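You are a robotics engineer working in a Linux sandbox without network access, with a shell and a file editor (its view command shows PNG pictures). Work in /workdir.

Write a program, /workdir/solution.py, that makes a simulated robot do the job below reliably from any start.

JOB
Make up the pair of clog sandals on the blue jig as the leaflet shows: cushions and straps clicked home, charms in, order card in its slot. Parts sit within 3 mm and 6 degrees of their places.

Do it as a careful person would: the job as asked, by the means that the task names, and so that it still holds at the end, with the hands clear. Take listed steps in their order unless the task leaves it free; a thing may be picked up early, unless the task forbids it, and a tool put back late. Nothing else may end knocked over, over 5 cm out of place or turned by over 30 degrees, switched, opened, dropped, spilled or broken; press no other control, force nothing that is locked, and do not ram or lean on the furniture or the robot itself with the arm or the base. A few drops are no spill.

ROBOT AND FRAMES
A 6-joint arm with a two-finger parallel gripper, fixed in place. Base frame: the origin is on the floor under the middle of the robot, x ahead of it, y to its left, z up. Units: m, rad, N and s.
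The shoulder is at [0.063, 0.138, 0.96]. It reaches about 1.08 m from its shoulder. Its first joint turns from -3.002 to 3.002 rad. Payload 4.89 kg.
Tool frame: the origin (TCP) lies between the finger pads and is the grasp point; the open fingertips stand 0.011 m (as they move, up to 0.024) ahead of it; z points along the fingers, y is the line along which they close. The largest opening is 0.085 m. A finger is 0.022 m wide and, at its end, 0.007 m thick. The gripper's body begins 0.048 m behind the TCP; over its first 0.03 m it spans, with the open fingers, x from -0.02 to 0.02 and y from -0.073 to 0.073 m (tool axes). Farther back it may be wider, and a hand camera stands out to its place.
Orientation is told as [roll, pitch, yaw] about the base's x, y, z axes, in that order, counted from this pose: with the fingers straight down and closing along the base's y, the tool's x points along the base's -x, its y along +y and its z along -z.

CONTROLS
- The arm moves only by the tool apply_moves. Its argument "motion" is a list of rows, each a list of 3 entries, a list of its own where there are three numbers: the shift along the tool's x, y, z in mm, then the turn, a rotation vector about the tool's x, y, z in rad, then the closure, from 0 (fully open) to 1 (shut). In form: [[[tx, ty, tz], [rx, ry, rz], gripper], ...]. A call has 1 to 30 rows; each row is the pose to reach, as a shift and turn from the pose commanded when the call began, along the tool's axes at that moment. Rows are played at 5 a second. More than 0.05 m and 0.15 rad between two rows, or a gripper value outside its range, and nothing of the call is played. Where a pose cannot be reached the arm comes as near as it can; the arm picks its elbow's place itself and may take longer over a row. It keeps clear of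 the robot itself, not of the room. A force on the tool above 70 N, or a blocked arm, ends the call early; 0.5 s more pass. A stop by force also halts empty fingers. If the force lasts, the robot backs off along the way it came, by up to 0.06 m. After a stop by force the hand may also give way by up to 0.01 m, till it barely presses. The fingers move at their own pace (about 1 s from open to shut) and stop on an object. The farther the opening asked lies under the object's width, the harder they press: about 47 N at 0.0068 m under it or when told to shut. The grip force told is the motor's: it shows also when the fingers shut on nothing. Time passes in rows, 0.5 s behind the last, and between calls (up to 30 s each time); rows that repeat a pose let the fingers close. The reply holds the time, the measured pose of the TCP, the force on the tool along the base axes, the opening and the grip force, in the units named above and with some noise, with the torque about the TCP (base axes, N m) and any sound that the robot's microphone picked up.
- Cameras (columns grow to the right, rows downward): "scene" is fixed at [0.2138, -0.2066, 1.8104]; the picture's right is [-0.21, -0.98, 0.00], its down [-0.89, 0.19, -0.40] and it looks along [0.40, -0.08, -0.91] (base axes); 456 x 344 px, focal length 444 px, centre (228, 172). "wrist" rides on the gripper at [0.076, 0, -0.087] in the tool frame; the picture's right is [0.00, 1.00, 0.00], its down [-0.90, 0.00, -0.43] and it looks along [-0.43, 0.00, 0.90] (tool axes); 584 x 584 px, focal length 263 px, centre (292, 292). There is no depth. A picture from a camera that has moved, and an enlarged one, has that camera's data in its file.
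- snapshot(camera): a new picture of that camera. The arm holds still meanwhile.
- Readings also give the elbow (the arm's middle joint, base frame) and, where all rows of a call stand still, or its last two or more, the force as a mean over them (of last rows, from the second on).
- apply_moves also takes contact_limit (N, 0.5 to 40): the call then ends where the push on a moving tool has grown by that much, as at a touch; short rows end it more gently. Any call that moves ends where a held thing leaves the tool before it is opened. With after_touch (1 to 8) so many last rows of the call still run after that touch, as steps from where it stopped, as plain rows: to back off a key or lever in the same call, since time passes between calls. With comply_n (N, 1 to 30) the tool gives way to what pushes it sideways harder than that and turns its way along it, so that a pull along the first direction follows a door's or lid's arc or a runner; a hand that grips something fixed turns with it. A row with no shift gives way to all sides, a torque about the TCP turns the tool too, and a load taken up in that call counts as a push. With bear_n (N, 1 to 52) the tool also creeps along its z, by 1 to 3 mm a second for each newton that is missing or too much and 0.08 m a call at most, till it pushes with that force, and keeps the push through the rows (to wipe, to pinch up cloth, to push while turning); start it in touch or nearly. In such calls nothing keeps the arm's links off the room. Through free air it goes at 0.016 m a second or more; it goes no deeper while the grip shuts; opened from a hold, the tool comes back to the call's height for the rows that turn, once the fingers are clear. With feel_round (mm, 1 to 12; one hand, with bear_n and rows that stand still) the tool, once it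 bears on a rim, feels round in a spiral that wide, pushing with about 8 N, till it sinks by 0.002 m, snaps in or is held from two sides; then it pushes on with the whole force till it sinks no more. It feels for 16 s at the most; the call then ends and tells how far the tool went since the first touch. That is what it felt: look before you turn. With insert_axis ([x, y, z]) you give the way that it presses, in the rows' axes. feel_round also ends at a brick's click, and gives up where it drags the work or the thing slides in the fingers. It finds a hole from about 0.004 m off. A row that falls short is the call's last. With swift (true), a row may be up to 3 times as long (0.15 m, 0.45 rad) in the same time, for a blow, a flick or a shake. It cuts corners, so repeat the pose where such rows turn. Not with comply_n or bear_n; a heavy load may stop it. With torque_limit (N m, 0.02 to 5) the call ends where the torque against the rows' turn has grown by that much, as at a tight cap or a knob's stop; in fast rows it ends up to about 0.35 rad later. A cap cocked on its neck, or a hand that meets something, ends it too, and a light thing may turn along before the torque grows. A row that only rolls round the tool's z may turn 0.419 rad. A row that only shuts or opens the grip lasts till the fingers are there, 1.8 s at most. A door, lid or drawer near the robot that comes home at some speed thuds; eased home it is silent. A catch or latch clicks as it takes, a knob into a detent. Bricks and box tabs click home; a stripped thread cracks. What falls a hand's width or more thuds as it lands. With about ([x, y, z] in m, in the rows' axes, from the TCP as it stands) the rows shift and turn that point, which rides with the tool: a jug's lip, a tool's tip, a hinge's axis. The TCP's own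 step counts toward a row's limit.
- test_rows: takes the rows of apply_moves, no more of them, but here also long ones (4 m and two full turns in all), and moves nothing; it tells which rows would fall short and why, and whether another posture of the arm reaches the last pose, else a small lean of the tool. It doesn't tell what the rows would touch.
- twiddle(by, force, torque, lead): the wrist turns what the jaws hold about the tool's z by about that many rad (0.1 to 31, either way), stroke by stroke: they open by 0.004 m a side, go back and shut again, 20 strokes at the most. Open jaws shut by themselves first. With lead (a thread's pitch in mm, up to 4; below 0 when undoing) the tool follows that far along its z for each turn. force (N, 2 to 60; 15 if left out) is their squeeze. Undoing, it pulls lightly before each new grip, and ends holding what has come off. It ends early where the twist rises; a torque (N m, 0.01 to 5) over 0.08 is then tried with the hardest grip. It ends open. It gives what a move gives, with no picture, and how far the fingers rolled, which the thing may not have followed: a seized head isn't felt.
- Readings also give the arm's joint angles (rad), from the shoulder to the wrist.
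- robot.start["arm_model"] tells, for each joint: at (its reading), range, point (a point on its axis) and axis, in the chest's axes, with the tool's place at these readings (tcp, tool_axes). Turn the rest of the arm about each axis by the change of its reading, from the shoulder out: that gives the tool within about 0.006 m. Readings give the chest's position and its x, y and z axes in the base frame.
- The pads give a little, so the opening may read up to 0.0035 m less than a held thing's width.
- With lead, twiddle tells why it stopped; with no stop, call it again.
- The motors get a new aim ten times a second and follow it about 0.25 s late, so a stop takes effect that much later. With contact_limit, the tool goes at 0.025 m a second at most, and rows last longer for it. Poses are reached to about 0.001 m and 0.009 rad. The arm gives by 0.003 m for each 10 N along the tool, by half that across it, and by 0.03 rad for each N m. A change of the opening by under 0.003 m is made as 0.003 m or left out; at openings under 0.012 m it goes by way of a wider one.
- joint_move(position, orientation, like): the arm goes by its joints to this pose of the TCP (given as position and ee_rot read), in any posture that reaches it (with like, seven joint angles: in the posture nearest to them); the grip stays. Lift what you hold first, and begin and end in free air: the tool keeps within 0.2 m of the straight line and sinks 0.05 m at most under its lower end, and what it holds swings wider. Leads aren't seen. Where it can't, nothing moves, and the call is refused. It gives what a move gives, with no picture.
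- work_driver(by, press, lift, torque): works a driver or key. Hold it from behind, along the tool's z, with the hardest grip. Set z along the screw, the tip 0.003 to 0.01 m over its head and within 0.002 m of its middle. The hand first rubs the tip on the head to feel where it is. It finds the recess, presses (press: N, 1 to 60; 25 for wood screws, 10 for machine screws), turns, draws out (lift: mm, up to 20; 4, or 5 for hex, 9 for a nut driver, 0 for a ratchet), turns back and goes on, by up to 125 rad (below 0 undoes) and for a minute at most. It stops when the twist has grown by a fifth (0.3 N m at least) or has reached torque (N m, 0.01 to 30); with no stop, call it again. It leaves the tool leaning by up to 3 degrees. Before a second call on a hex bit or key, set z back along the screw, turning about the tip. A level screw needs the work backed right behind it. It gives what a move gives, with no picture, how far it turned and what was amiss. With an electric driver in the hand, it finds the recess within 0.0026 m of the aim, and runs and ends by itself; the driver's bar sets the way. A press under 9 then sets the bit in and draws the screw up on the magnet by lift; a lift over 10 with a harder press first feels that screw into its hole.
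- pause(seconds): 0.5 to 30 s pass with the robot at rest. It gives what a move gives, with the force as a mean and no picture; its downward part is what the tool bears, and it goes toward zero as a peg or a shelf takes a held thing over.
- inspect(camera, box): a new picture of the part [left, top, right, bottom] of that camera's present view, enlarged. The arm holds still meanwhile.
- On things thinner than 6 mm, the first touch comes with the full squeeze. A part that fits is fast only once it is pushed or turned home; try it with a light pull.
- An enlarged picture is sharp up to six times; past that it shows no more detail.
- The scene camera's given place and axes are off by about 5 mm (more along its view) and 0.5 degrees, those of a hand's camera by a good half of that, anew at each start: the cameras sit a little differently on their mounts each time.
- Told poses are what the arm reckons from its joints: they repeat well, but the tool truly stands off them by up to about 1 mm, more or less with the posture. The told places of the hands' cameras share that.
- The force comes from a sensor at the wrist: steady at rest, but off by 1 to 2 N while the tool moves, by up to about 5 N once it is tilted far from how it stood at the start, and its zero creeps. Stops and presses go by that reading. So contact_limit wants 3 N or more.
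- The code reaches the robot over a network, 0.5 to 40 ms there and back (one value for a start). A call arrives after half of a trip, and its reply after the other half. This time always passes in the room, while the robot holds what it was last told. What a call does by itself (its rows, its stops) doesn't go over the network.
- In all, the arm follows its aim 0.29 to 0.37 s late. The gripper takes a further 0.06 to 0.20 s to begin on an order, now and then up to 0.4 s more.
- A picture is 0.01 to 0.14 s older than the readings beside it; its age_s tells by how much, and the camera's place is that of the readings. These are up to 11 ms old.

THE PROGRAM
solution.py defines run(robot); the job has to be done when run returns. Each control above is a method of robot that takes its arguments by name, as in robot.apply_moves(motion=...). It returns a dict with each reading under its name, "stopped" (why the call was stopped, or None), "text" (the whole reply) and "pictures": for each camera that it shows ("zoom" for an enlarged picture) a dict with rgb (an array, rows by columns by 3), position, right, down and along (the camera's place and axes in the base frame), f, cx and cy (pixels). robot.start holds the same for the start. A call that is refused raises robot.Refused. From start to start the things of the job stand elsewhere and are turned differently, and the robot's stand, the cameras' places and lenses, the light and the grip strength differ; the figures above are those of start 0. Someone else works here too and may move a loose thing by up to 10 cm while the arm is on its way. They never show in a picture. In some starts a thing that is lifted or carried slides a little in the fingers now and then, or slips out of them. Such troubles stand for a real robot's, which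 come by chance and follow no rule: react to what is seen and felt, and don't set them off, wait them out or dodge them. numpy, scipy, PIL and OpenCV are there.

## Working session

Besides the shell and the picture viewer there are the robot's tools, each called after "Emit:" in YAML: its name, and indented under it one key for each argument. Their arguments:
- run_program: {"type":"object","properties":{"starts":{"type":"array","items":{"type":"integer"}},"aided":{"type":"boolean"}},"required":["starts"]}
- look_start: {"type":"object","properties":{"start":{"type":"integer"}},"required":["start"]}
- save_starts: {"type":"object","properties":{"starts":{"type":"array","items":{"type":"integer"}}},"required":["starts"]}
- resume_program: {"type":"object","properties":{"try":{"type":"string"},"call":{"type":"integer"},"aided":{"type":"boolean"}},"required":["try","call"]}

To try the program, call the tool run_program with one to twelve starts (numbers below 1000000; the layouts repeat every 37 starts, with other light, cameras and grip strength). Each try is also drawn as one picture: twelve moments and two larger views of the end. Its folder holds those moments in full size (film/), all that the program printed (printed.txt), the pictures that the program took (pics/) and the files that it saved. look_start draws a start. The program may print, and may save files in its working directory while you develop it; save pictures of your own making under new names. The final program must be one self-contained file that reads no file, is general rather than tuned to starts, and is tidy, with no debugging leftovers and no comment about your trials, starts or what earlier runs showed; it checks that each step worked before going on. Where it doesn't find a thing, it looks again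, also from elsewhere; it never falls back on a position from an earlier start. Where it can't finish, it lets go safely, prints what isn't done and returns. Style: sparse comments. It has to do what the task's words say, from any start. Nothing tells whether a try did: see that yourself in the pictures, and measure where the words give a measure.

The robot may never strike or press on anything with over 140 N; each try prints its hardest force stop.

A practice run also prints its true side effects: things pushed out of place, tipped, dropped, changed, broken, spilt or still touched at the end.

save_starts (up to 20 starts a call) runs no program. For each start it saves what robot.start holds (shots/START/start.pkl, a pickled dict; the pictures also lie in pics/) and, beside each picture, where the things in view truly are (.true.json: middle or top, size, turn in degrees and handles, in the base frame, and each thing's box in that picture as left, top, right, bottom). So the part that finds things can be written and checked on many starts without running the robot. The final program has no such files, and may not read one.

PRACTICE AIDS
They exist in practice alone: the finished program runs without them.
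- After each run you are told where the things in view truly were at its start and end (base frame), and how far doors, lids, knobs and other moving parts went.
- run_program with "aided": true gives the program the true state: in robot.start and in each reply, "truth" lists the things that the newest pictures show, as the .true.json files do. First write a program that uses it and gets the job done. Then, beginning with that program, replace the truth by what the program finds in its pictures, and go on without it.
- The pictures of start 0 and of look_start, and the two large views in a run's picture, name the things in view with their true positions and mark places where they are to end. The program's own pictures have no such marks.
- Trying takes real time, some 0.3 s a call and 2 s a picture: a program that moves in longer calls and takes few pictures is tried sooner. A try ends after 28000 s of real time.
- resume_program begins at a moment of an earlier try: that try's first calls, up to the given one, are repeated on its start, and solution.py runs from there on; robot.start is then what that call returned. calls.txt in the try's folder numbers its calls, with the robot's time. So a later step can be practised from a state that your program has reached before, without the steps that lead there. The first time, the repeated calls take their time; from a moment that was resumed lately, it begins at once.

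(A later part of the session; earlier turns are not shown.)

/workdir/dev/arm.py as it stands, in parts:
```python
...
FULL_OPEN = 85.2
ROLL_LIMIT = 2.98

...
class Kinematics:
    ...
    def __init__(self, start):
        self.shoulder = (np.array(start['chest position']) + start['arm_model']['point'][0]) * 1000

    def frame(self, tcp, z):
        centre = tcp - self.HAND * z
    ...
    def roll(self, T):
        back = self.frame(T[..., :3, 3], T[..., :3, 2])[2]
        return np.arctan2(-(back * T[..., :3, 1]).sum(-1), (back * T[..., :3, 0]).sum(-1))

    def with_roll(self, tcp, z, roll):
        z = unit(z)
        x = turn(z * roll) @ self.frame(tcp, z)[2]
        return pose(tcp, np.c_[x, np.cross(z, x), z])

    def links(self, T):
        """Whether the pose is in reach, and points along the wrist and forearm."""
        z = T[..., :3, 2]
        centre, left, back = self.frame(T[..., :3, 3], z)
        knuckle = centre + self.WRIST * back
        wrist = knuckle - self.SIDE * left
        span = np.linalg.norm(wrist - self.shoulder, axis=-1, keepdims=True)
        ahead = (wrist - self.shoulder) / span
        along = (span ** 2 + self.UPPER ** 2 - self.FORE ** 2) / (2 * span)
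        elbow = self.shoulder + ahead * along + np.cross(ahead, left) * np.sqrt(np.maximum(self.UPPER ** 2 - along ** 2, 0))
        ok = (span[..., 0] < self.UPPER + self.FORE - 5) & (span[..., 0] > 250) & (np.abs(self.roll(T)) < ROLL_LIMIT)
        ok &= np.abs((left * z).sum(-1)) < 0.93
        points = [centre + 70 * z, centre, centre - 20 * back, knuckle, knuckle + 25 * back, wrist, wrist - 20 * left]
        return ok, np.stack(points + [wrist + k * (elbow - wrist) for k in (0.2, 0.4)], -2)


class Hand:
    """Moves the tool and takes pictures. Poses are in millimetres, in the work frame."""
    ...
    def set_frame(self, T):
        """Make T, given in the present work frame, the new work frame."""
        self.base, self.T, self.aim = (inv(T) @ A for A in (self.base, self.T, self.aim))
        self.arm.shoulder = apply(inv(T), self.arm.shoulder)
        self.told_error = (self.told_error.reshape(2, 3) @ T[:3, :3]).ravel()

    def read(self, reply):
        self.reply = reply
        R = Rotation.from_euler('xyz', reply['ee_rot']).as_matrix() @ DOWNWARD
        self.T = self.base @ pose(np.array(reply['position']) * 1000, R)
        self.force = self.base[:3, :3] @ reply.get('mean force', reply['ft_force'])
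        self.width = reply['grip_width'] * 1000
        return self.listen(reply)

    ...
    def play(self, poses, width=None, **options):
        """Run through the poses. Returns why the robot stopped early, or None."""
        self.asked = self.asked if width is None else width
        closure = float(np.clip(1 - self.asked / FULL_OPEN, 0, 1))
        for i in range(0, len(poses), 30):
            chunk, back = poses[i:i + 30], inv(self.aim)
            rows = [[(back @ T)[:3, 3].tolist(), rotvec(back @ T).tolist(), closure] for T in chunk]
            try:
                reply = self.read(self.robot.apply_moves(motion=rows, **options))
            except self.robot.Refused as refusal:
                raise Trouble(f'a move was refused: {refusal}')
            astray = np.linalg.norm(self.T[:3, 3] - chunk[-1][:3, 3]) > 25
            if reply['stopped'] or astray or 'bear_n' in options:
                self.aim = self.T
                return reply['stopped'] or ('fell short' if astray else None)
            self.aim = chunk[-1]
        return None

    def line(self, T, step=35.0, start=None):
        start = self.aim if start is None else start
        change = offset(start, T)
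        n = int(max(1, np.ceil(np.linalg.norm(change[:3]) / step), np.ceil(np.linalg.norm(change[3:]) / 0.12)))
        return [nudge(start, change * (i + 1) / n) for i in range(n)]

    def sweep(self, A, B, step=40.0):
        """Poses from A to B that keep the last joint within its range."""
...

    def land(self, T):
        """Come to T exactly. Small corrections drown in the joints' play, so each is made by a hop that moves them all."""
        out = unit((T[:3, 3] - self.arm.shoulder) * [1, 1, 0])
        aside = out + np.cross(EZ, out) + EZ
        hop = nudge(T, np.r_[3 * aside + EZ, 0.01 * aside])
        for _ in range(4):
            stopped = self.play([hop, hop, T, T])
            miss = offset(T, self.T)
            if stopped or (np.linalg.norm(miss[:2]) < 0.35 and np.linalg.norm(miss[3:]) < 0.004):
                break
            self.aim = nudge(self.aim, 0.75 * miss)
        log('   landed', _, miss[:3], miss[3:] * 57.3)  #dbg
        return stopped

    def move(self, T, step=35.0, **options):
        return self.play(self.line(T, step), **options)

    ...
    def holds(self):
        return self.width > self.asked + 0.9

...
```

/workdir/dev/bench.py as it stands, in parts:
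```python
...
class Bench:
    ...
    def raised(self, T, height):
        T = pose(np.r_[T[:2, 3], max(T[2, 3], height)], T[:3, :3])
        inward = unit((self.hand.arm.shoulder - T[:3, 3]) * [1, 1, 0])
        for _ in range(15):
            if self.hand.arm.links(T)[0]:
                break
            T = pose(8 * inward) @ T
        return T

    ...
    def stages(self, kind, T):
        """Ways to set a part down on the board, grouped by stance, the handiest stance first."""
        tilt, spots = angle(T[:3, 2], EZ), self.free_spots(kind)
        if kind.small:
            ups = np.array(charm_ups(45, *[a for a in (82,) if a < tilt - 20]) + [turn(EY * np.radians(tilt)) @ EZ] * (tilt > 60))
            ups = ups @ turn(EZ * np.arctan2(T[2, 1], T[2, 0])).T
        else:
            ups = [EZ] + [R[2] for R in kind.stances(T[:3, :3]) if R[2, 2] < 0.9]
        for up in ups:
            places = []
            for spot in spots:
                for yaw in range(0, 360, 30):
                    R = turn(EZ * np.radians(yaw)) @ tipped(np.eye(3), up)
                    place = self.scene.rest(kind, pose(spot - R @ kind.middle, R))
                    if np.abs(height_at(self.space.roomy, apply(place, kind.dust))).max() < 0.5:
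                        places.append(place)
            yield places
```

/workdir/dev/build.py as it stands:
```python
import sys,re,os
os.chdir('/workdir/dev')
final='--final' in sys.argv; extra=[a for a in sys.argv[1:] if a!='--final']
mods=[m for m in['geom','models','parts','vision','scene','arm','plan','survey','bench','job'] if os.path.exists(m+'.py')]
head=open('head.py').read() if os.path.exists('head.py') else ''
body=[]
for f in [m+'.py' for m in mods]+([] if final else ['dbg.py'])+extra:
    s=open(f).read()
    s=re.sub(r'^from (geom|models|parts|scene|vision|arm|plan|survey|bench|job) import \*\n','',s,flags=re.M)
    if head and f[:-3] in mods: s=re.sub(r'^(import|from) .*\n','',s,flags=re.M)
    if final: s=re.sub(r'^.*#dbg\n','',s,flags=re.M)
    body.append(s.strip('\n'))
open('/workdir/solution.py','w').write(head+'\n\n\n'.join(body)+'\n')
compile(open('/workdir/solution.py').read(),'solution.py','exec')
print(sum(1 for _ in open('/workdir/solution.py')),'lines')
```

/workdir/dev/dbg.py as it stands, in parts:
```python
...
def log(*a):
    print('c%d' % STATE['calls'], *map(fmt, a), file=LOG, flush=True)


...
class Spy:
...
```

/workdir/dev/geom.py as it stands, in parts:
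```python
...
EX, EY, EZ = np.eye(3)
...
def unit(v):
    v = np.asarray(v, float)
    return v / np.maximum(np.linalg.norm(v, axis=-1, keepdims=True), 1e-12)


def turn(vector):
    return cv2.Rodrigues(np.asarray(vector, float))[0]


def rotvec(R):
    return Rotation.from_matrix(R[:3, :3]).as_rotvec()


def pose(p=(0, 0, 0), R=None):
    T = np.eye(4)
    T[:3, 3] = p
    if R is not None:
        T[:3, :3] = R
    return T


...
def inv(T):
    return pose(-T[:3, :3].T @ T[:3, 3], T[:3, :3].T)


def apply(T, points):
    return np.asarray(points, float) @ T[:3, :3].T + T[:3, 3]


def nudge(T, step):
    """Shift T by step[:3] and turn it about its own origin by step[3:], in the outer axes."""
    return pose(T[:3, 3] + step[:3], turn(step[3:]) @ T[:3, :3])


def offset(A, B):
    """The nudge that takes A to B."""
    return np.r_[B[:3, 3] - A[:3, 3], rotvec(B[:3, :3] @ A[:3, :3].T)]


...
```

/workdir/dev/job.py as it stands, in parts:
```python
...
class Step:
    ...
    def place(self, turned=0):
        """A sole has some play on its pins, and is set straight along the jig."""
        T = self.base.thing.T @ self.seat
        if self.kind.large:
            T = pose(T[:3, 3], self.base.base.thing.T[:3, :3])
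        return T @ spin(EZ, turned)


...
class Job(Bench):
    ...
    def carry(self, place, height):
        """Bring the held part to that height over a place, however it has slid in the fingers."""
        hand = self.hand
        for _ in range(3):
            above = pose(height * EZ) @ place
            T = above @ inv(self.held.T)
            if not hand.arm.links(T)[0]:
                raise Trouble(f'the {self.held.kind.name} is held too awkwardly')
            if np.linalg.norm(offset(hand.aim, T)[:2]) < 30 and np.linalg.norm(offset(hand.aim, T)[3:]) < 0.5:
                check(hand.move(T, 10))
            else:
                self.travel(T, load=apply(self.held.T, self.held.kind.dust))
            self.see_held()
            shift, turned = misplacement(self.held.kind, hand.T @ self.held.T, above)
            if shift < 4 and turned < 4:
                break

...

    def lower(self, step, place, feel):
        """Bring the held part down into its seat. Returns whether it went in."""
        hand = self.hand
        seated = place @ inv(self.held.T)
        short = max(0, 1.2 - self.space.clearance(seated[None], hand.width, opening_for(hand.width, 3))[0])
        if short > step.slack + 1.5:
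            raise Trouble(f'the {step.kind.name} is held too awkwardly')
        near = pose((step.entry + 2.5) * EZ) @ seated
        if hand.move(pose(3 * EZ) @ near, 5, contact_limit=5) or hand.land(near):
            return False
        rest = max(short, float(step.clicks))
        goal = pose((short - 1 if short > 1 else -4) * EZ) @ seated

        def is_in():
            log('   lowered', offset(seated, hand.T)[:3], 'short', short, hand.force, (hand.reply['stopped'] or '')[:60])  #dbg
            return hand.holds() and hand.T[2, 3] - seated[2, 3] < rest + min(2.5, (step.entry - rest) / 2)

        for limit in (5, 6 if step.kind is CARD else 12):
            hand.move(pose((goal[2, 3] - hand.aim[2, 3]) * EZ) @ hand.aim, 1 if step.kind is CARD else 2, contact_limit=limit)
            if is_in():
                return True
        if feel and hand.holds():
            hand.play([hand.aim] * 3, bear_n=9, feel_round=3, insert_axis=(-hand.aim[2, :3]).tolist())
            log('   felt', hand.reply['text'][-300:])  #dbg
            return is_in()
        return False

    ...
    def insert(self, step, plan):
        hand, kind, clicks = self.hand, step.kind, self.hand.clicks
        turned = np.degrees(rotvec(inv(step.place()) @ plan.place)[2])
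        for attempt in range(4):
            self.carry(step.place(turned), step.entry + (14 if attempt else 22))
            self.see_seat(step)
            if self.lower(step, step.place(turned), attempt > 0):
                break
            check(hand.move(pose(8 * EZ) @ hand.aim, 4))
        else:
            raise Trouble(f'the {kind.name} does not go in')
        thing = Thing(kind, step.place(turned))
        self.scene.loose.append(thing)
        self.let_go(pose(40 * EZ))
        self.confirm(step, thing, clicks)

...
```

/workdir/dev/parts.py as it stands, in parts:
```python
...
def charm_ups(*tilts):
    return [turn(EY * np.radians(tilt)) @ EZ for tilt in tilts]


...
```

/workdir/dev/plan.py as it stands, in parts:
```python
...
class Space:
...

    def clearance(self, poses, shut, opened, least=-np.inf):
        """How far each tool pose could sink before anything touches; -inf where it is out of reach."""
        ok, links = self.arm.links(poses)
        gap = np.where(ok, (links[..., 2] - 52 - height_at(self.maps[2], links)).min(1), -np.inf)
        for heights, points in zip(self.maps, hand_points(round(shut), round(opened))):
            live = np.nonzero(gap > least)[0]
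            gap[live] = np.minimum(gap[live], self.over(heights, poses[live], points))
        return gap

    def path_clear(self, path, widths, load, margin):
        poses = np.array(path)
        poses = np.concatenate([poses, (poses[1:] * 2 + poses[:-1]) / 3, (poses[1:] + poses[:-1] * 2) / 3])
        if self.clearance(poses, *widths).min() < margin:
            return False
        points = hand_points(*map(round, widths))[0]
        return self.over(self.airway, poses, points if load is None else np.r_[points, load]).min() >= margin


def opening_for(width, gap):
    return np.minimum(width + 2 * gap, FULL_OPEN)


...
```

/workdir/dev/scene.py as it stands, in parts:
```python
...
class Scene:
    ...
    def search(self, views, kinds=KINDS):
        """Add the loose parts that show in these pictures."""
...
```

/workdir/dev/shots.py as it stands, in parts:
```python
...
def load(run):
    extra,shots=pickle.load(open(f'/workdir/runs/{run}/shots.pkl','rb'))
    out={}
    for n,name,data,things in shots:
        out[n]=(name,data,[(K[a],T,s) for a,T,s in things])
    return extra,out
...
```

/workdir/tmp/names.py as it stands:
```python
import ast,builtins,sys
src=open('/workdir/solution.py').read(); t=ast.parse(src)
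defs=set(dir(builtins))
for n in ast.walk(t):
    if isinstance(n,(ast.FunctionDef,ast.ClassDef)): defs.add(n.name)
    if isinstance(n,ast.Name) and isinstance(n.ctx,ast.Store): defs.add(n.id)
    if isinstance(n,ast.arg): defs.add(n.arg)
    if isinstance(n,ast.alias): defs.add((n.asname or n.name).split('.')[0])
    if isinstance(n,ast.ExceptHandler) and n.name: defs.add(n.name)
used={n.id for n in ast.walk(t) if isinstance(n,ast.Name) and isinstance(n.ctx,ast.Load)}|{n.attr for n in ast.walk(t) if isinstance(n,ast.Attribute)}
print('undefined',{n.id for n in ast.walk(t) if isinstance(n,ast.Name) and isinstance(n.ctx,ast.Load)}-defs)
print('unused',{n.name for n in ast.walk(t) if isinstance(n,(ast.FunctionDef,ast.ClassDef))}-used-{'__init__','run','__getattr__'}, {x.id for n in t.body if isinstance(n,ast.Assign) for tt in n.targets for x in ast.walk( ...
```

```bash
cd /workdir; for p in 1:55,56 4:69,70 5:190,191 6:58,59; do s=${p%%:*}; r=${p##*:}; grep -E "^c(${r/,/|}) " runs/014_start$s/text.txt | cut -c1-600; done; python3 - <<'EOF'
import pickle
d=pickle.load(open('/workdir/shots/1/start.pkl','rb'))
print(d['arm_model']); print([k for k in d])
EOF
```

```text
c55 inspect {'camera': 'wrist', 'box': [179, 77, 402, 300]} 0 2.62 times; it has an f, cx and cy of its own
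c56 apply_moves {} 13 time_s: 105.8 | position: [0.111, -0.4039, 0.8585] | ee_rot: [-0.141, 0.181, 2.733] | ft_force: [0.2, -0.9, 0.7] | moment: [0.14, 0.06, 0.03] | grip_width: 0.085 | grasp_force: 0.0 | out of reach, approached as far as the arm can: row 8 (row 8: the arm would meet the robot's body; short by 0.004 m and 0.052 rad) | 
c69 inspect {'camera': 'wrist', 'box': [180, 79, 402, 301]} 0 2.63 times; it has an f, cx and cy of its own
c70 apply_moves {} 13 time_s: 117.5 | position: [0.0813, -0.4223, 0.8561] | ee_rot: [-0.192, 0.216, 2.658] | ft_force: [0.4, 0.3, -0.8] | moment: [-0.04, 0.04, -0.01] | grip_width: 0.0853 | grasp_force: 0.1 | out of reach, approached as far as the arm can: row 9 (row 9: the arm would meet the robot's body; short by 0.007 m and 0.087 rad) | 
c190 inspect {'camera': 'wrist', 'box': [200, 108, 383, 291]} 0 3.19 times; it has an f, cx and cy of its own
c191 apply_moves {} 13 time_s: 317.7 | position: [-0.012, -0.5961, 0.8583] | ee_rot: [0.004, -0.025, -3.066] | ft_force: [0.7, -0.4, 1.0] | moment: [0.05, 0.09, 0.0] | grip_width: 0.085 | grasp_force: 0.1 | out of reach, approached as far as the arm can: row 5 (row 5: the arm would meet the robot's body; short by 0.013 m and 0.122 rad) | 
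c58 inspect {'camera': 'wrist', 'box': [181, 78, 406, 303]} 0 2.60 times; it has an f, cx and cy of its own
c59 apply_moves {} 13 time_s: 107.2 | position: [0.0704, -0.4239, 0.8607] | ee_rot: [-0.08, 0.129, 2.819] | ft_force: [-0.2, 0.4, 0.2] | moment: [-0.02, -0.01, -0.01] | grip_width: 0.0851 | grasp_force: 0.0 | out of reach, approached as far as the arm can: row 7 (row 7: the arm would meet the robot's body; short by 0.003 m and 0.035 rad) | 
{'at': [-0.35657, 0.16022, 0.0, 1.64323, 1.80362, 1.57097, -0.35587], 'range': [[-2.96706, 2.96706], [-1.65806, 1.95477], [0.0, 0.0], [0.03491, 2.86234], [-1.15192, 4.76475], [-2.96706, 2.96706], [-3.05433, 3.05433]], 'point': [[0.06, 0.0, 0.0], [0.1082, 0.1293, 0.0], [0.1082, 0.1293, 0.0], [0.126, -0.0171, 0.4196], [0.4834, -0.1503, 0.3292], [0.5278, -0.0312, 0.3292], [0.6215, -0.0662, 0.2292]], 'axis': [[0.0, 0.0, 1.0], [0.3491, 0.9371, 0.0], [0.0, 0.0, 0.0], [0.3491, 0.9371, 0.0], [-0.3491, -0.9371, 0.0], [-0.9371, 0.3491, -0.0002], [0.0001, -0.0003, -1.0]], 'slides': [False, False, False, False, False, False, False], 'tcp': [0.6215, -0.0662, 0.0872], 'tool_axes': [[-1.0, 0.0006, -0.0001], [0.0006, 1.0, -0.0003], [0.0001, -0.0003, -1.0]]}
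['stopped', 'text', 'time_s', 'position', 'ee_rot', 'ft_force', 'moment', 'grip_width', 'grasp_force', 'joint angles', 'elbow', 'chest position', 'chest axes', 'pictures', 'arm_model']
```

View /workdir/runs/014_start5/film.png

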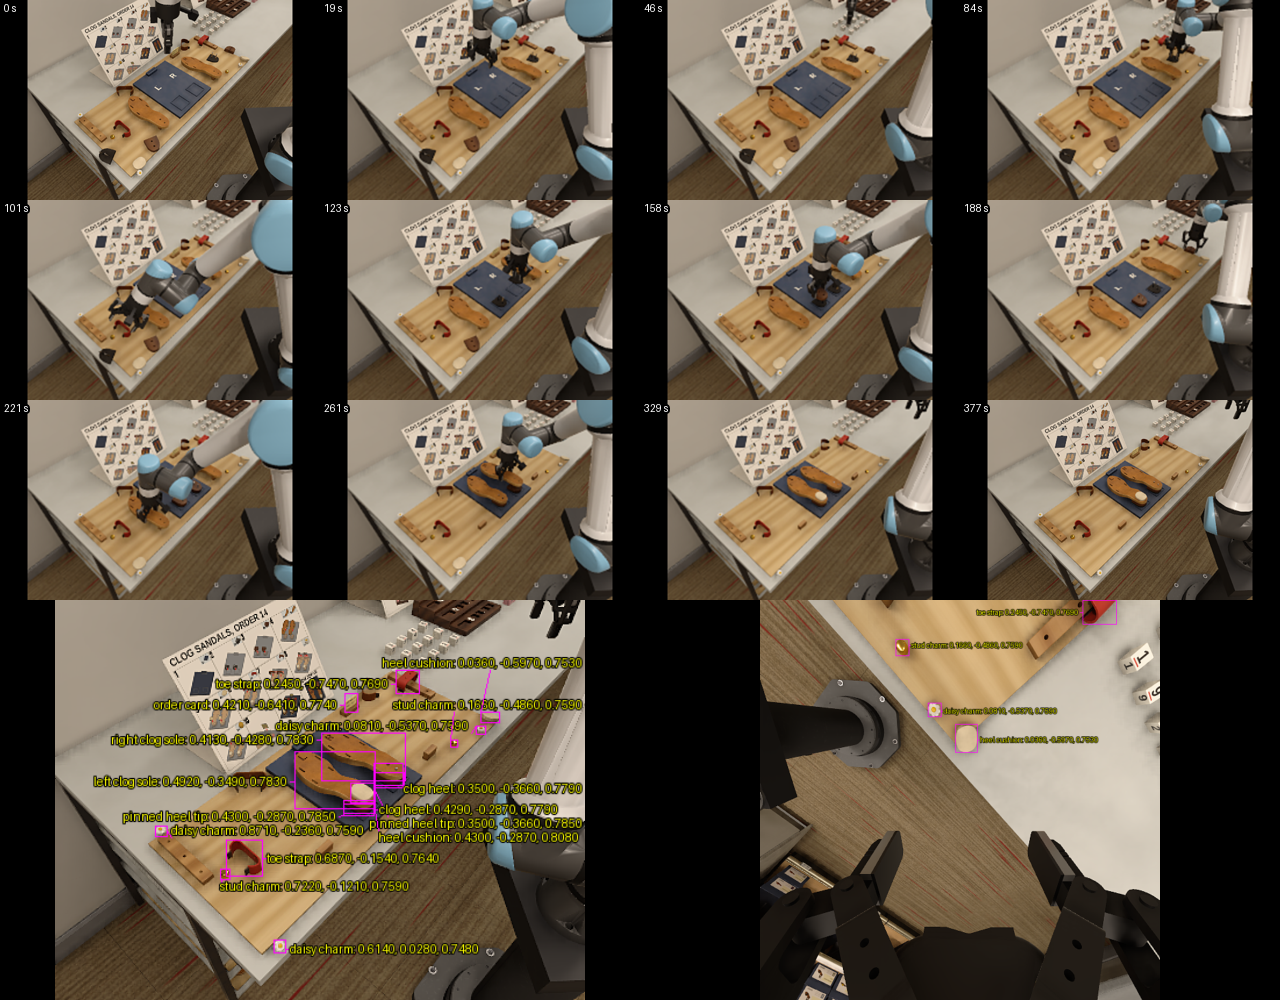

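```bash
cd /workdir; cat > dev/ex3.py <<'EOF'
def run(robot):
    hand = Hand(robot)
    arm = hand.arm
    def test(T):
        back = inv(hand.aim)
        path = hand.sweep(hand.aim, T, 400)
        path = [path[i] for i in np.unique(np.linspace(0, len(path) - 1, 6).round().astype(int))]
        rows = [[(back @ P)[:3, 3].tolist(), rotvec(back @ P).tolist(), 0] for P in path]
        r = robot.robot.test_rows(motion=rows)
        return r
    def at(swing, rho, z, tilt=0, side=0, roll=0):
        out = turn(EZ * swing) @ EX; left = np.cross(EZ, out)
        zt = turn(left * -tilt) @ turn(out * side) @ -EZ
        centre = arm.shoulder * [1, 1, 0] + out * rho + left * 134 + EZ * (z + 242)
        return arm.with_roll(centre + 242 * zt, zt, roll)
    T = at(-1.3, 600, 950)
    hand.play(hand.sweep(hand.aim, T))
    r = test(at(-2.3, 600, 850)); log({k: v for k, v in r.items()})
    r = test(at(-1.5, 600, 850)); log({k: v for k, v in r.items()})
    for rho in (350, 450, 600, 800):
        for z in (780, 900, 1100):
            lo, hi = -2.6, -1.3
            for _ in range(6):
                m = (lo + hi) / 2
                if 'body' in test(at(m, rho, z))['text']: lo = m
                else: hi = m
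            log('rho', rho, 'z', z, 'limit', hi)
    for kw in (dict(tilt=.8), dict(tilt=-.8), dict(side=.7), dict(side=-.7), dict(roll=2.5)):
        lo, hi = -2.6, -1.3
        for _ in range(6):
            m = (lo + hi) / 2
            if 'body' in test(at(m, 500, 800, **kw))['text']: lo = m
            else: hi = m
        log(kw, 'limit', hi)
    log(robot.start['pictures']['scene']['position'])
_r = run
def run(robot):
    _r(Spy(robot))
EOF
python3 dev/build.py ex3.py
```

```text
2051 lines
```

Emit:
run_program:
  starts: [5,1]
  aided: true

```text
start 5: the program ran to its end; ended at 6 s after 105 calls; force stops 0; side effects: none; picture: runs/015_start5/film.png
truly, at the start (base frame, m): pinned heel tip middle [0.744, -0.043, 0.769], turned 155.0 degrees; clog heel middle [0.559, -0.081, 0.757], turned -67.0 degrees; left clog sole middle [0.58, -0.233, 0.769], turned -45.0 degrees; daisy charm middle [0.614, 0.028, 0.748], turned -22.0 degrees; daisy charm middle [0.871, -0.236, 0.759], turned -137.0 degrees; stud charm middle [0.722, -0.121, 0.759], turned -17.0 degrees; pinned heel tip middle [0.212, -0.6, 0.771], turned -35.0 degrees; clog heel middle [0.098, -0.676, 0.754], turned 57.0 degrees; right clog sole middle [0.297, -0.516, 0.769], turned -45.0 degrees; daisy charm middle [0.081, -0.537, 0.759], turned 37.0 degrees; stud charm middle [0.166, -0.486, 0.759], turned 104.0 degrees; order card middle [0.421, -0.641, 0.774], turned -135.0 degrees; heel cushion middle [0.613, -0.007, 0.753], turned -140.0 degrees; heel cushion middle [0.036, -0.597, 0.753], turned 8.0 degrees; toe strap middle [0.687, -0.154, 0.764], turned -130.0 degrees; toe strap middle [0.244, -0.747, 0.769], turned -40.0 degrees
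truly, at the end (base frame, m): pinned heel tip middle [0.744, -0.043, 0.769], turned 155.0 degrees; clog heel middle [0.559, -0.081, 0.757], turned -67.0 degrees; left clog sole middle [0.58, -0.233, 0.769], turned -45.0 degrees; daisy charm middle [0.614, 0.028, 0.748], turned -22.0 degrees; daisy charm middle [0.871, -0.236, 0.759], turned -137.0 degrees; stud charm middle [0.722, -0.121, 0.759], turned -17.0 degrees; pinned heel tip middle [0.212, -0.6, 0.771], turned -35.0 degrees; clog heel middle [0.098, -0.676, 0.754], turned 57.0 degrees; right clog sole middle [0.297, -0.516, 0.769], turned -45.0 degrees; daisy charm middle [0.081, -0.537, 0.759], turned 37.0 degrees; daisy charm middle [0.269, -0.817, 0.757], turned 122.0 degrees; stud charm middle [0.166, -0.486, 0.759], turned 104.0 degrees; order card middle [0.421, -0.641, 0.774], turned -135.0 degrees; heel cushion middle [0.613, -0.007, 0.753], turned -140.0 degrees; heel cushion middle [0.036, -0.597, 0.753], turned 8.0 degrees; toe strap middle [0.687, -0.154, 0.764], turned -130.0 degrees

start 1: the program ran to its end; ended at 6 s after 105 calls; force stops 0; side effects: none; picture: runs/015_start1/film.png
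truly, at the start (base frame, m): pinned heel tip middle [0.653, 0.009, 0.771], turned 142.0 degrees; clog heel middle [0.713, 0.069, 0.757], turned 129.0 degrees; left clog sole middle [0.615, -0.127, 0.769], turned -45.0 degrees; daisy charm middle [0.774, -0.081, 0.759], turned 174.0 degrees; daisy charm middle [0.941, -0.151, 0.75], turned -36.0 degrees; stud charm middle [0.766, -0.008, 0.759], turned -117.0 degrees; pinned heel tip middle [0.177, -0.431, 0.771], turned -10.0 degrees; clog heel middle [0.251, -0.477, 0.757], turned -45.0 degrees; right clog sole middle [0.332, -0.41, 0.769], turned -45.0 degrees; daisy charm middle [0.173, -0.584, 0.759], turned 163.0 degrees; daisy charm middle [0.193, -0.548, 0.759], turned -50.0 degrees; stud charm middle [0.313, -0.501, 0.759], turned 78.0 degrees; order card middle [0.457, -0.534, 0.774], turned -135.0 degrees; heel cushion middle [0.661, 0.141, 0.751], turned -136.0 degrees; heel cushion middle [0.078, -0.455, 0.753], turned 91.0 degrees; toe strap middle [0.824, -0.237, 0.76], turned -45.0 degrees
truly, at the end (base frame, m): pinned heel tip middle [0.653, 0.009, 0.771], turned 142.0 degrees; clog heel middle [0.713, 0.069, 0.757], turned 129.0 degrees; left clog sole middle [0.615, -0.127, 0.769], turned -45.0 degrees; pinned heel tip middle [0.177, -0.431, 0.771], turned -10.0 degrees; clog heel middle [0.251, -0.477, 0.757], turned -45.0 degrees; right clog sole middle [0.332, -0.41, 0.769], turned -45.0 degrees; daisy charm middle [0.173, -0.584, 0.759], turned 163.0 degrees; daisy charm middle [0.193, -0.548, 0.759], turned -50.0 degrees; stud charm middle [0.313, -0.501, 0.759], turned 78.0 degrees; order card middle [0.457, -0.534, 0.774], turned -135.0 degrees; heel cushion middle [0.661, 0.141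, 0.751], turned -136.0 degrees; heel cushion middle [0.078, -0.455, 0.753], turned 91.0 degrees; toe strap middle [0.824, -0.237, 0.76], turned -45.0 degrees; toe strap middle [0.31, -0.571, 0.764], turned 39.0 degrees; instep strap middle [0.725, -0.228, 0.761], turned -5.0 degrees; instep strap middle [0.374, -0.644, 0.761], turned 126.0 degrees
```

```bash
cd /workdir; cut -c1-700 runs/015_start5/log.txt; tail -18 runs/015_start1/log.txt | cut -c1-100
```

```text
c1 {'stopped': None, 'text': "would fall short: row 4, 5, 6 (row 4: the arm would meet the robot's body; short by 0.012 m and 0.017 rad; no clear posture reaches the last pose from here)", 'would fall short': "row 4, 5, 6 (row 4: the arm would meet the robot's body; short by 0.012 m and 0.017 rad; no clear posture reaches the last pose from here)", 'truth': [{'name': 'pinned heel tip', 'centre': [0.744, -0.043, 0.769], 'size': [0.058, 0.056, 0.045], 'yaw': 155.0, 'tilt': 17, 'foot_top_z': [0.737, 0.801]}, {'name': 'clog heel', 'centre': [0.559, -0.081, 0.757], 'size': [0.058, 0.056, 0.016], 'yaw': -67.0, 'tilt': 0, 'foot_top_z': [0.749, 0.765]}, {'name': 'left clog sole', 'centre': [0.58, -0
c1 {'stopped': None, 'text': 'every row is in reach', 'every row is in reach': '', 'truth': [{'name': 'pinned heel tip', 'centre': [0.744, -0.043, 0.769], 'size': [0.058, 0.056, 0.045], 'yaw': 155.0, 'tilt': 17, 'foot_top_z': [0.737, 0.801]}, {'name': 'clog heel', 'centre': [0.559, -0.081, 0.757], 'size': [0.058, 0.056, 0.016], 'yaw': -67.0, 'tilt': 0, 'foot_top_z': [0.749, 0.765]}, {'name': 'left clog sole', 'centre': [0.58, -0.233, 0.769], 'size': [0.237, 0.08, 0.04], 'yaw': -45.0, 'tilt': 0, 'foot_top_z': [0.749, 0.789]}, {'name': 'daisy charm', 'centre': [0.614, 0.028, 0.748], 'size': [0.021, 0.021, 0.02], 'yaw': -22.0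, 'tilt': 43, 'foot_top_z': [0.733, 0.764]}, {'name': 'daisy charm', '
c1 rho 350 z 780 limit -1.85
c1 rho 350 z 900 limit -1.85
c1 rho 350 z 1100 limit -1.85
c1 rho 450 z 780 limit -1.91
c1 rho 450 z 900 limit -1.99
c1 rho 450 z 1100 limit -2.01
c1 rho 600 z 780 limit -1.97
c1 rho 600 z 900 limit -1.89
c1 rho 600 z 1100 limit -1.93
c1 rho 800 z 780 limit -2.17
c1 rho 800 z 900 limit -2.09
c1 rho 800 z 1100 limit -2.05
c1 {'tilt': 0.8} limit -1.97
c1 {'tilt': -0.8} limit -1.91
c1 {'side': 0.7} limit -1.89
c1 {'side': -0.7} limit -1.89
c1 {'roll': 2.5} limit -1.89
c1 [0.6 0.4 1.6]
c1 rho 350 z 780 limit -1.85
c1 rho 350 z 900 limit -1.85
c1 rho 350 z 1100 limit -1.85
c1 rho 450 z 780 limit -1.91
c1 rho 450 z 900 limit -1.99
c1 rho 450 z 1100 limit -1.99
c1 rho 600 z 780 limit -1.97
c1 rho 600 z 900 limit -1.89
c1 rho 600 z 1100 limit -1.93
c1 rho 800 z 780 limit -2.17
c1 rho 800 z 900 limit -2.09
c1 rho 800 z 1100 limit -2.05
c1 {'tilt': 0.8} limit -1.97
c1 {'tilt': -0.8} limit -1.91
c1 {'side': 0.7} limit -1.89
c1 {'side': -0.7} limit -1.89
c1 {'roll': 2.5} limit -1.89
c1 [-0.6 -0.6 1.6]
```

```bash
cd /workdir; f() { grep -v shot runs/014_start$1/log.txt; }; f 0 | grep -E "==|TROUBLE|lowered|felt|sits|touch|set down|missing|staged" | sed -E 's/stopped in row [0-9]+: the force on the tool changed by as much a/C/' | cut -c1-120 | paste -sd' ' | sed 's/c[0-9]* == /\n/g' | sed -E 's/c[0-9]+ +//g' | cut -c1-330; f 0 | grep -A14 -m1 touch | cut -c1-100; f 2 | grep -B3 -A6 TROUBLE | cut -c1-160
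```

```text
missing [] least (np.float64(0.77), 'daisy') 
left heel tip 1 lowered [0.4 0.2 -0.8] short 0 [-0.0 0.4 1.2] C 
right heel tip 1 lowered [0.4 -0.1 -0.8] short 0 [0.8 0.8 0.8] C 
left heel 1 lowered [-0.0 0.2 -0.5] short 0 [1.4 1.0 1.6] stopped in row 22: the force on the tool changed by as much  
right heel 1 lowered [0.5 0.1 -0.8] short 0 [1.1 0.6 0.7] stopped in row 22: the force on the tool changed by as much  
left sole 1 lowered [-0.1 -0.3 -0.0] short 0 [0.4 0.2 0.5] stopped in row 14: the force on the tool changed by as much  
right sole 1 lowered [0.1 -0.1 -0.5] short 0 [1.3 1.0 1.3] stopped in row 14: the force on the tool changed by as much  
left cushion 1 lowered [0.2 -0.0 2.4] short 0.20 [1.8 1.1 0.9] C touch 1.36 
right cushion 1 lowered [0.5 -0.0 0.6] short 0 [1.7 0.8 1.1] C touch 1.06 
left toe strap 1 TROUBLE stopped in row 7: the held thing left the tool; the commanded pose is now the measured one missing [] 
left toe strap 2 lowered [0.5 -0.1 1.5] short 0 [0.8 1.1 1.5] C sits? 0.87 1.46 0.07 [0.1 0.2 1.4] touch 1.46 
right toe strap 1 lowered [-0.1 0.0 1.3] short 0 [1.2 1.1 1.2] C touch 1.26 
left instep strap 1 plan staged cost 2.69 w 82 gap 6.00 short 0.00 slants 22.41 67.50 place [-119.0 -299.0 0.0]r[0.0 0.0 0.0] set down [-0.3 0.7 -0.1] 
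left instep strap 2 lowered [0.2 0.1 1.0] short 0 [1.2 1.2 1.9] C touch 1.26 
right instep strap 1 plan staged cost 2.74 w 82 gap 6.00 short 0.00 slants 22.28 67.50 place [-119.0 -299.0 0.0]r[0.0 0.0 0.0] TROUBLE stopped in row 13: the held thing left the tool; the commanded pose is now the measured one missing [] 
right instep strap 2 lowered [0.1 0.1 8.0] short 0.46 [1.3 0.6 0.5] C lowered [-0.0 -0.1 0.6] short 0.46 [1.6 1.1 12.3]  touch 1.66 
left daisy 1 1 lowered [-0.0 -0.9 -0.1] short 0 [1.5 1.8 1.5] C 
left daisy 2 1 lowered [-0.2 -0.5 -0.2] short 0.22 [1.7 1.4 1.8] C 
right daisy 1 1 lowered [-0.5 0.0 -0.5] short 0.67 [0.8 1.8 1.0] C 
right daisy 2 1 lowered [0.1 -0.1 6.2] short 0 [0.6 1.4 0.9] C lowered [0.1 -0.1 6.2] short 0 [0.8 1.8 1.1] C lowered [-0.2 0.9 4.7] short 0 [1.0 2.7 1.4] C lowered [0.0 -0.0 -1.4] short 0 [-0.0 1.4 6.0]  
left stud 1 lowered [-0.1 -0.1 -0.3] short 0.06 [1.1 1.6 0.5] C 
right stud 1
c180    touch 1.36
c181    press [-0.0 0.3 1.2] [-1.1 -0.0 7.1] 0
c182    press [0.3 0.4 1.0] [-2.8 -0.4 14.0] 0
c183    press [0.0 0.2 0.5] [-0.2 -0.1 20.2] 0
c184    press [0.1 0.3 0.3] [-1.8 -0.6 26.8] 0
c185    press [0.0 0.2 -0.6] [-2.8 -0.7 29.8] 1
c186 == right cushion 1
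c190 examined cushion 0.67 [-29.7 -398.5 0.1]r[-0.0 -0.0 -152.5] tilt 0.02 moved [-0.1 -0.1 0.2]
c190 plan direct cost 0.59 w 41.80 gap 6.00 short 0.00 slants 0.02 0.00 place [-98.5 -56.2 55.0]r[-0
c192 hover 0.75 [-0.5 -0.1 0.0] [0.0 -0.0 -0.4]
c194 gripped 39.60 of 41.80 force 13.00 [1.2 0.4 1.0] None [0.5 -0.3 0.6]
c197 in hand 0.76 0.76 [0.1 0.0 -0.3] [-0.1 1.2 0.1]
c198 refit right sole 0.57 0.22 [0.1 -0.4] -0.01 -> [-98.3 -56.6] 0.05
c203    landed 3 [-0.2 -0.2 -0.3] [0.1 0.2 -0.1]
c204    lowered [0.5 -0.0 0.6] short 0 [1.7 0.8 1.1] stopped in row 6: the force on the tool changed
c127 examined left sole 0.88 [-118.5 200.4 0.1]r[0.1 -0.1 0.2] tilt 0.14 moved [-0.3 0.4 0.2]
c127 plan direct cost 0.01 w 56.50 gap 6.00 short 0.00 slants 0.14 0.00 place [-97.8 56.7 15.0]r[0.0 -0.0 -0.0]
c129 hover -0.12 [0.1 -0.1 -0.0] [0.0 0.1 -0.3]
c129 TROUBLE the left sole has moved
c135 missing []
c135 == left sole 2
c139 examined left sole 0.85 [-21.4 185.7 -1.3]r[0.5 -1.3 -1.1] tilt 1.39 moved [0.1 0.1 -0.1]
c139 plan direct cost 0.01 w 56.50 gap 6.00 short 0.00 slants 1.39 0.00 place [-97.8 56.7 15.0]r[0.0 -0.0 -0.0]
c141 hover 0.90 [0.0 -0.1 0.0] [0.0 0.2 -0.1]
c143 gripped 58.30 of 56.50 force 48.60 [0.2 -0.8 0.4] None [0.0 -0.5 -0.3]
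```

```bash
cd /workdir; cat > dev/stats.py <<'EOF'
import sys,re,glob,collections,numpy as np
D=collections.defaultdict(list)
for f in sum((sorted(glob.glob(f'/workdir/runs/{r}_start*/log.txt')) for r in sys.argv[1:]),[]):
    k=None
    for l in open(f):
        w=l.split()
        if w[1]=='==': k=[x for x in w[2:-1] if x not in('left','right','1','2')]; k=' '.join(k)
        if w[1]=='examined': D['exam',k].append(float(re.search(r' (-?\d\.\d\d) \[',l)[1]))
        if w[1]=='hover': D['hover',k].append(float(w[2]))
        if w[1]=='in': D['hand',k].append(float(w[4]))
        if w[1]=='refit':
            m=re.search(r'refit (.*?) (\d\.\d\d) (\d\.\d\d)',l); D['own' if m[1].endswith(k or '?') else 'base',k].append(float(m[2]))
        if w[1]=='landed': D['land','n'].append(int(w[2]))
ks=list(dict.fromkeys(k for _,k in D if k!='n'))
for k in ks: print('%-13s'%k,*['%s %.2f/%.2f'%(a,min(D[a,k]),np.median(D[a,k])) if D[a,k] else '' for a in('exam','hover','hand','base','own')],len(D['hover',k]))
print(np.bincount(D['land','n']))
EOF
python3 dev/stats.py 014
```

```text
heel tip      exam 0.78/0.86 hover 0.89/0.93 hand 0.79/0.82 base 0.54/0.79 own 0.77/0.82 9
heel          exam 0.84/0.85 hover 0.93/0.95 hand 0.88/0.90 base 0.66/0.76 own 0.80/0.88 6
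sole          exam 0.85/0.89 hover -0.12/0.91 hand 0.71/0.72  own 0.73/0.75 7
cushion       exam 0.65/0.67 hover 0.52/0.73 hand 0.72/0.73 base 0.00/0.61 own 0.72/0.74 5
toe strap     exam 0.68/0.79 hover 0.78/0.91 hand 0.80/0.88 base 0.79/0.90 own 0.60/0.87 8
instep strap  exam 0.78/0.82 hover 0.84/0.90 hand 0.73/0.86 base 0.64/0.82 own 0.79/0.83 9
daisy         exam 0.68/0.70 hover 0.82/0.89 hand 0.78/0.81 base 0.91/0.96 own 0.85/0.88 8
stud          exam 0.89/0.92 hover 0.92/0.92 hand 0.78/0.78 base 0.54/0.54 own 0.83/0.83 1
[ 4  9  8 24]
```

```bash
cd /workdir; grep -h landed runs/014_start[02]/log.txt | sed -E 's/c[0-9]+ +landed //' | paste - - - | head -12; grep -E "^c(199|200|201|202|203) " runs/014_start0/text.txt | cut -c1-130; grep -v shot runs/014_start0/log.txt | grep -A22 "right daisy 2" | cut -c1-130 | tail -17; grep -h "refit.*sole 0.00" runs/014*/log.txt
```

```text
0 [0.1 0.3 -0.6] [0.2 -0.0 0.0]	3 [0.4 -0.1 0.4] [0.0 0.2 -0.1]	3 [0.5 0.4 -0.0] [0.2 -0.2 -0.1]
1 [0.3 0.0 -0.3] [-0.1 0.1 -0.2]	3 [-0.6 -0.4 0.1] [-0.0 0.0 -0.1]	2 [-0.1 0.0 -0.3] [0.0 0.1 0.1]
3 [0.5 -0.2 -0.2] [0.3 0.0 -0.0]	3 [-0.2 -0.2 -0.3] [0.1 0.2 -0.1]	1 [-0.1 0.1 -0.0] [0.1 -0.1 -0.0]
1 [0.2 -0.1 -0.4] [-0.1 0.0 0.1]	3 [0.5 -0.2 0.5] [-0.1 0.2 0.4]	3 [0.1 -0.0 0.1] [0.1 0.3 -0.1]
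3 [0.2 -0.6 0.0] [0.1 0.2 -0.1]	3 [0.5 0.3 0.0] [0.0 0.0 0.0]	3 [-0.1 0.3 0.2] [0.0 -0.2 -0.2]
2 [-0.0 -0.1 -0.0] [0.1 -0.0 -0.1]	3 [0.0 0.3 -0.3] [-0.1 0.3 -0.2]	1 [-0.1 -0.3 -0.0] [0.2 0.1 -0.0]
3 [0.0 0.6 -0.3] [-0.0 -0.1 -0.2]	2 [-0.1 -0.2 0.0] [0.0 0.1 -0.0]	3 [-0.1 -0.3 -0.5] [0.1 0.3 0.1]
2 [0.2 0.2 0.1] [0.2 -0.1 0.1]	3 [-0.0 -0.2 -0.4] [-0.1 0.2 -0.0]	3 [0.0 -0.4 0.0] [0.2 -0.0 -0.0]
2 [0.2 0.3 -0.2] [0.0 0.1 -0.1]	1 [-0.0 -0.3 0.2] [-0.1 0.0 -0.1]	1 [0.0 0.1 -0.3] [-0.1 0.2 -0.1]
2 [0.2 -0.1 -0.2] [-0.1 -0.0 -0.1]	3 [-0.0 -0.2 -0.2] [0.2 -0.3 0.2]	3 [0.3 0.3 0.4] [0.2 -0.2 -0.1]
2 [0.1 -0.0 0.4] [-0.1 -0.1 -0.1]	0 [-0.2 0.0 0.1] [-0.1 0.1 -0.2]	0 [-0.1 0.2 0.4] [-0.1 -0.0 -0.0]
1 [-0.1 -0.1 0.2] [0.1 0.1 0.1]		
c199 apply_moves {'contact_limit': 5} 4 time_s: 344.3 | position: [0.5271, -0.2595, 0.8385] | ee_rot: [-0.005, -0.014, -0.778] | f
c200 apply_moves {} 4 time_s: 345.8 | position: [0.5269, -0.2602, 0.836] | ee_rot: [-0.009, -0.018, -0.77] | ft_force: [1.5, -0.1,
c201 apply_moves {} 4 time_s: 347.3 | position: [0.5271, -0.2603, 0.8362] | ee_rot: [-0.009, -0.018, -0.778] | ft_force: [1.5, -0.
c202 apply_moves {} 4 time_s: 348.8 | position: [0.5266, -0.26, 0.8357] | ee_rot: [0.002, -0.021, -0.778] | ft_force: [0.8, -0.3, 
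c203 apply_moves {} 4 time_s: 350.3 | position: [0.5264, -0.26, 0.8355] | ee_rot: [-0.004, -0.015, -0.778] | ft_force: [2.1, -0.7,
c472 refit toe strap 0.96 0.28 [-0.3 0.3] -0.03 -> [62.0 -52.1] 0.04
c476    landed 2 [-0.0 -0.1 -0.0] [0.1 -0.0 -0.1]
c477    lowered [0.1 -0.1 6.2] short 0 [0.6 1.4 0.9] stopped in row 6: the force on the tool changed by as much a
c478    lowered [0.1 -0.1 6.2] short 0 [0.8 1.8 1.1] stopped in row 5: the force on the tool changed by as much a
c481 in hand 0.78 0.78 [0.1 -0.0 -0.1] [-0.0 0.3 0.2]
c482 refit toe strap 0.96 0.22 [0.0 0.2] -0.02 -> [62.0 -51.9] 0.03
c487    landed 3 [0.0 0.3 -0.3] [-0.1 0.3 -0.2]
c488    lowered [-0.2 0.9 4.7] short 0 [1.0 2.7 1.4] stopped in row 6: the force on the tool changed by as much a
c489    lowered [0.0 -0.0 -1.4] short 0 [-0.0 1.4 6.0] 
c492 refit daisy 0.89 0.77 [0.2 -1.1] -0.45 -> [62.2 -66.6] 44.59
c492 == left stud 1
c498 examined stud 0.92 [-137.1 423.0 0.8]r[-1.5 0.1 34.2] tilt 1.45 moved [-0.3 0.4 -1.3]
c498 plan direct cost 0.29 w 18 gap 6.00 short 0.20 slants 1.45 0.00 place [14.2 59.3 68.4]r[0.0 0.0 135.3]
c501 hover 0.92 [0.1 0.1 -0.0] [-0.0 0.0 0.0]
c503 gripped 18.00 of 18 force 32.90 [1.1 0.9 0.6] None [0.3 0.4 -0.0]
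c506 in hand 0.78 0.78 [-0.4 0.0 0.2] [-0.0 0.4 -0.1]
c507 refit instep strap 0.54 0.34 [-0.1 0.4] -0.38 -> [14.1 59.7] -0.05
```

```bash
cd /workdir/dev; cat > sub.py <<'EOF'
def sub(f,a,b,n=1):
    f='/workdir/dev/'+f; s=open(f).read(); assert a in s,(f,a); open(f,'w').write(s.replace(a,b) if n==0 else s.replace(a,b,n))
def between(f,a,b,new):
    f='/workdir/dev/'+f; s=open(f).read(); i=s.index(a); j=s.index(b,i+1) if b else len(s); open(f,'w').write(s[:i]+new+s[j:])
EOF
python3 - <<'EOF'
from sub import *
sub('arm.py',"ROLL_LIMIT = 2.98","ROLL_LIMIT, SWING_LIMIT = 2.98, 1.8")
sub('arm.py',"""start['arm_model']['point'][0]) * 1000
""","""start['arm_model']['point'][0]) * 1000
        self.left, self.shunned = EY, []
""")
sub('arm.py','''    def links(self, T):
        """Whether the pose is in reach, and points along the wrist and forearm."""''','''    def links(self, T, leeway=0.0):
        """Whether the pose is in reach, and points along the wrist and forearm. Leeway 1 uses up half the margins."""''')
between('arm.py',"        ok = (span[..., 0] <","        points = [centre","""        ok = (span[..., 0] < self.UPPER + self.FORE - 6 + 3 * leeway) & (span[..., 0] > 260 - 10 * leeway)
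        ok &= (np.abs(self.roll(T)) < ROLL_LIMIT + 0.035 * leeway) & (np.abs((left * z).sum(-1)) < 0.93 + 0.02 * leeway)
        ok &= left @ self.left > np.cos(SWING_LIMIT + 0.025 * leeway)
        for P in self.shunned if not leeway else ():
            ok &= (np.linalg.norm(T[..., :3, 3] - P[:3, 3], axis=-1) > 40) | ((T[..., :3, :3] * P[:3, :3]).sum((-1, -2)) < 2.9)
""")
sub('arm.py',"        self.arm.shoulder = apply(inv(T), self.arm.shoulder)\n","        self.arm.shoulder, self.arm.left = apply(inv(T), self.arm.shoulder), self.arm.left @ T[:3, :3]\n")
between('arm.py',"            astray = np","    def line(","""            short = np.linalg.norm(offset(self.T, chunk[-1]) * [1, 1, 1, 200, 200, 200]) > (3 if 'out of reach' in reply['text'] else 30)
            if short and not reply['stopped']:
                self.arm.shunned.append(poses[-1])
            if reply['stopped'] or short or 'bear_n' in options:
                self.aim = self.T
                return reply['stopped'] or ('the arm fell short' if short else None)
            self.aim = chunk[-1]
        return None

""")
between('arm.py',"    def land(","    def move(",'''    def land(self, T, point):
        """Bring a point of the tool's frame to just where it is at T.
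        Small corrections drown in the joints' play, so each is made by a hop that moves them all."""
        out = unit((T[:3, 3] - self.arm.shoulder) * [1, 1, 0])
        aside = out + np.cross(EZ, out) + EZ
        hop = nudge(T, np.r_[3 * aside + EZ, 0.012 * aside])
        for attempt in range(5):
            stopped = self.play([hop, hop, T, T])
            miss, twist = apply(self.T, point) - apply(T, point), offset(T, self.T)[3:]
            if stopped or (np.linalg.norm(miss[:2]) < 0.3 + 0.05 * attempt and np.linalg.norm(twist) < 0.009):
                break
            self.aim = nudge(self.aim, 0.6 * offset(T, self.T))
        log('   landed', attempt, miss, twist * 57.3)  #dbg
        return stopped

''')
sub('job.py',"hand.land(near)","hand.land(near, self.held.T[:3, 3])")
sub('plan.py',"    def clearance(self, poses, shut, opened, least=-np.inf):","    def clearance(self, poses, shut, opened, least=-np.inf, leeway=0.0):")
sub('plan.py',"ok, links = self.arm.links(poses)","ok, links = self.arm.links(poses, leeway)")
sub('plan.py',"if self.clearance(poses, *widths).min() < margin:","if self.clearance(poses, *widths, leeway=1).min() < margin:")
sub('job.py',"opening_for(hand.width, 3))[0])","opening_for(hand.width, 3), leeway=1)[0])")
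sub('job.py',"if not hand.arm.links(T)[0]:","if not hand.arm.links(T, 1)[0]:")
sub('bench.py',"if self.hand.arm.links(T)[0]:","if self.hand.arm.links(T, 0.8)[0]:")
between('bench.py',"            ups = np.array(charm_ups(45","            ups = ups @","""            ups = np.array(charm_ups(45, 82, tilt)[:3 if tilt > 120 else 2 if tilt > 60 else 1])
""")
sub('job.py',"        if feel and hand.holds():","        if hand.holds():")
sub('job.py',"    def lower(self, step, place, feel):","    def lower(self, step, place):")
sub('job.py',"self.lower(step, step.place(turned), attempt > 0)","self.lower(step, step.place(turned))")
sub('job.py',"log('   felt', hand.reply['text'][-300:])","log('   felt', hand.reply['text'].split('chest axes')[-1].partition('|')[2], hand.reply['stopped'])")
EOF
cat > ex4.py <<'EOF'
_lower = Job.lower
_rng = np.random.default_rng(1)
def lower(self, step, place):
    a = _rng.uniform(0, 6.28)
    d = 2.0 * np.array([np.cos(a), np.sin(a), 0])
    log('   inject', d)
    return _lower(self, step, pose(d) @ place)
Job.lower = lower
EOF
cd ..; python3 dev/build.py ex4.py; python3 tmp/names.py
```

```text
2028 lines
undefined set()
unused set() set()
```

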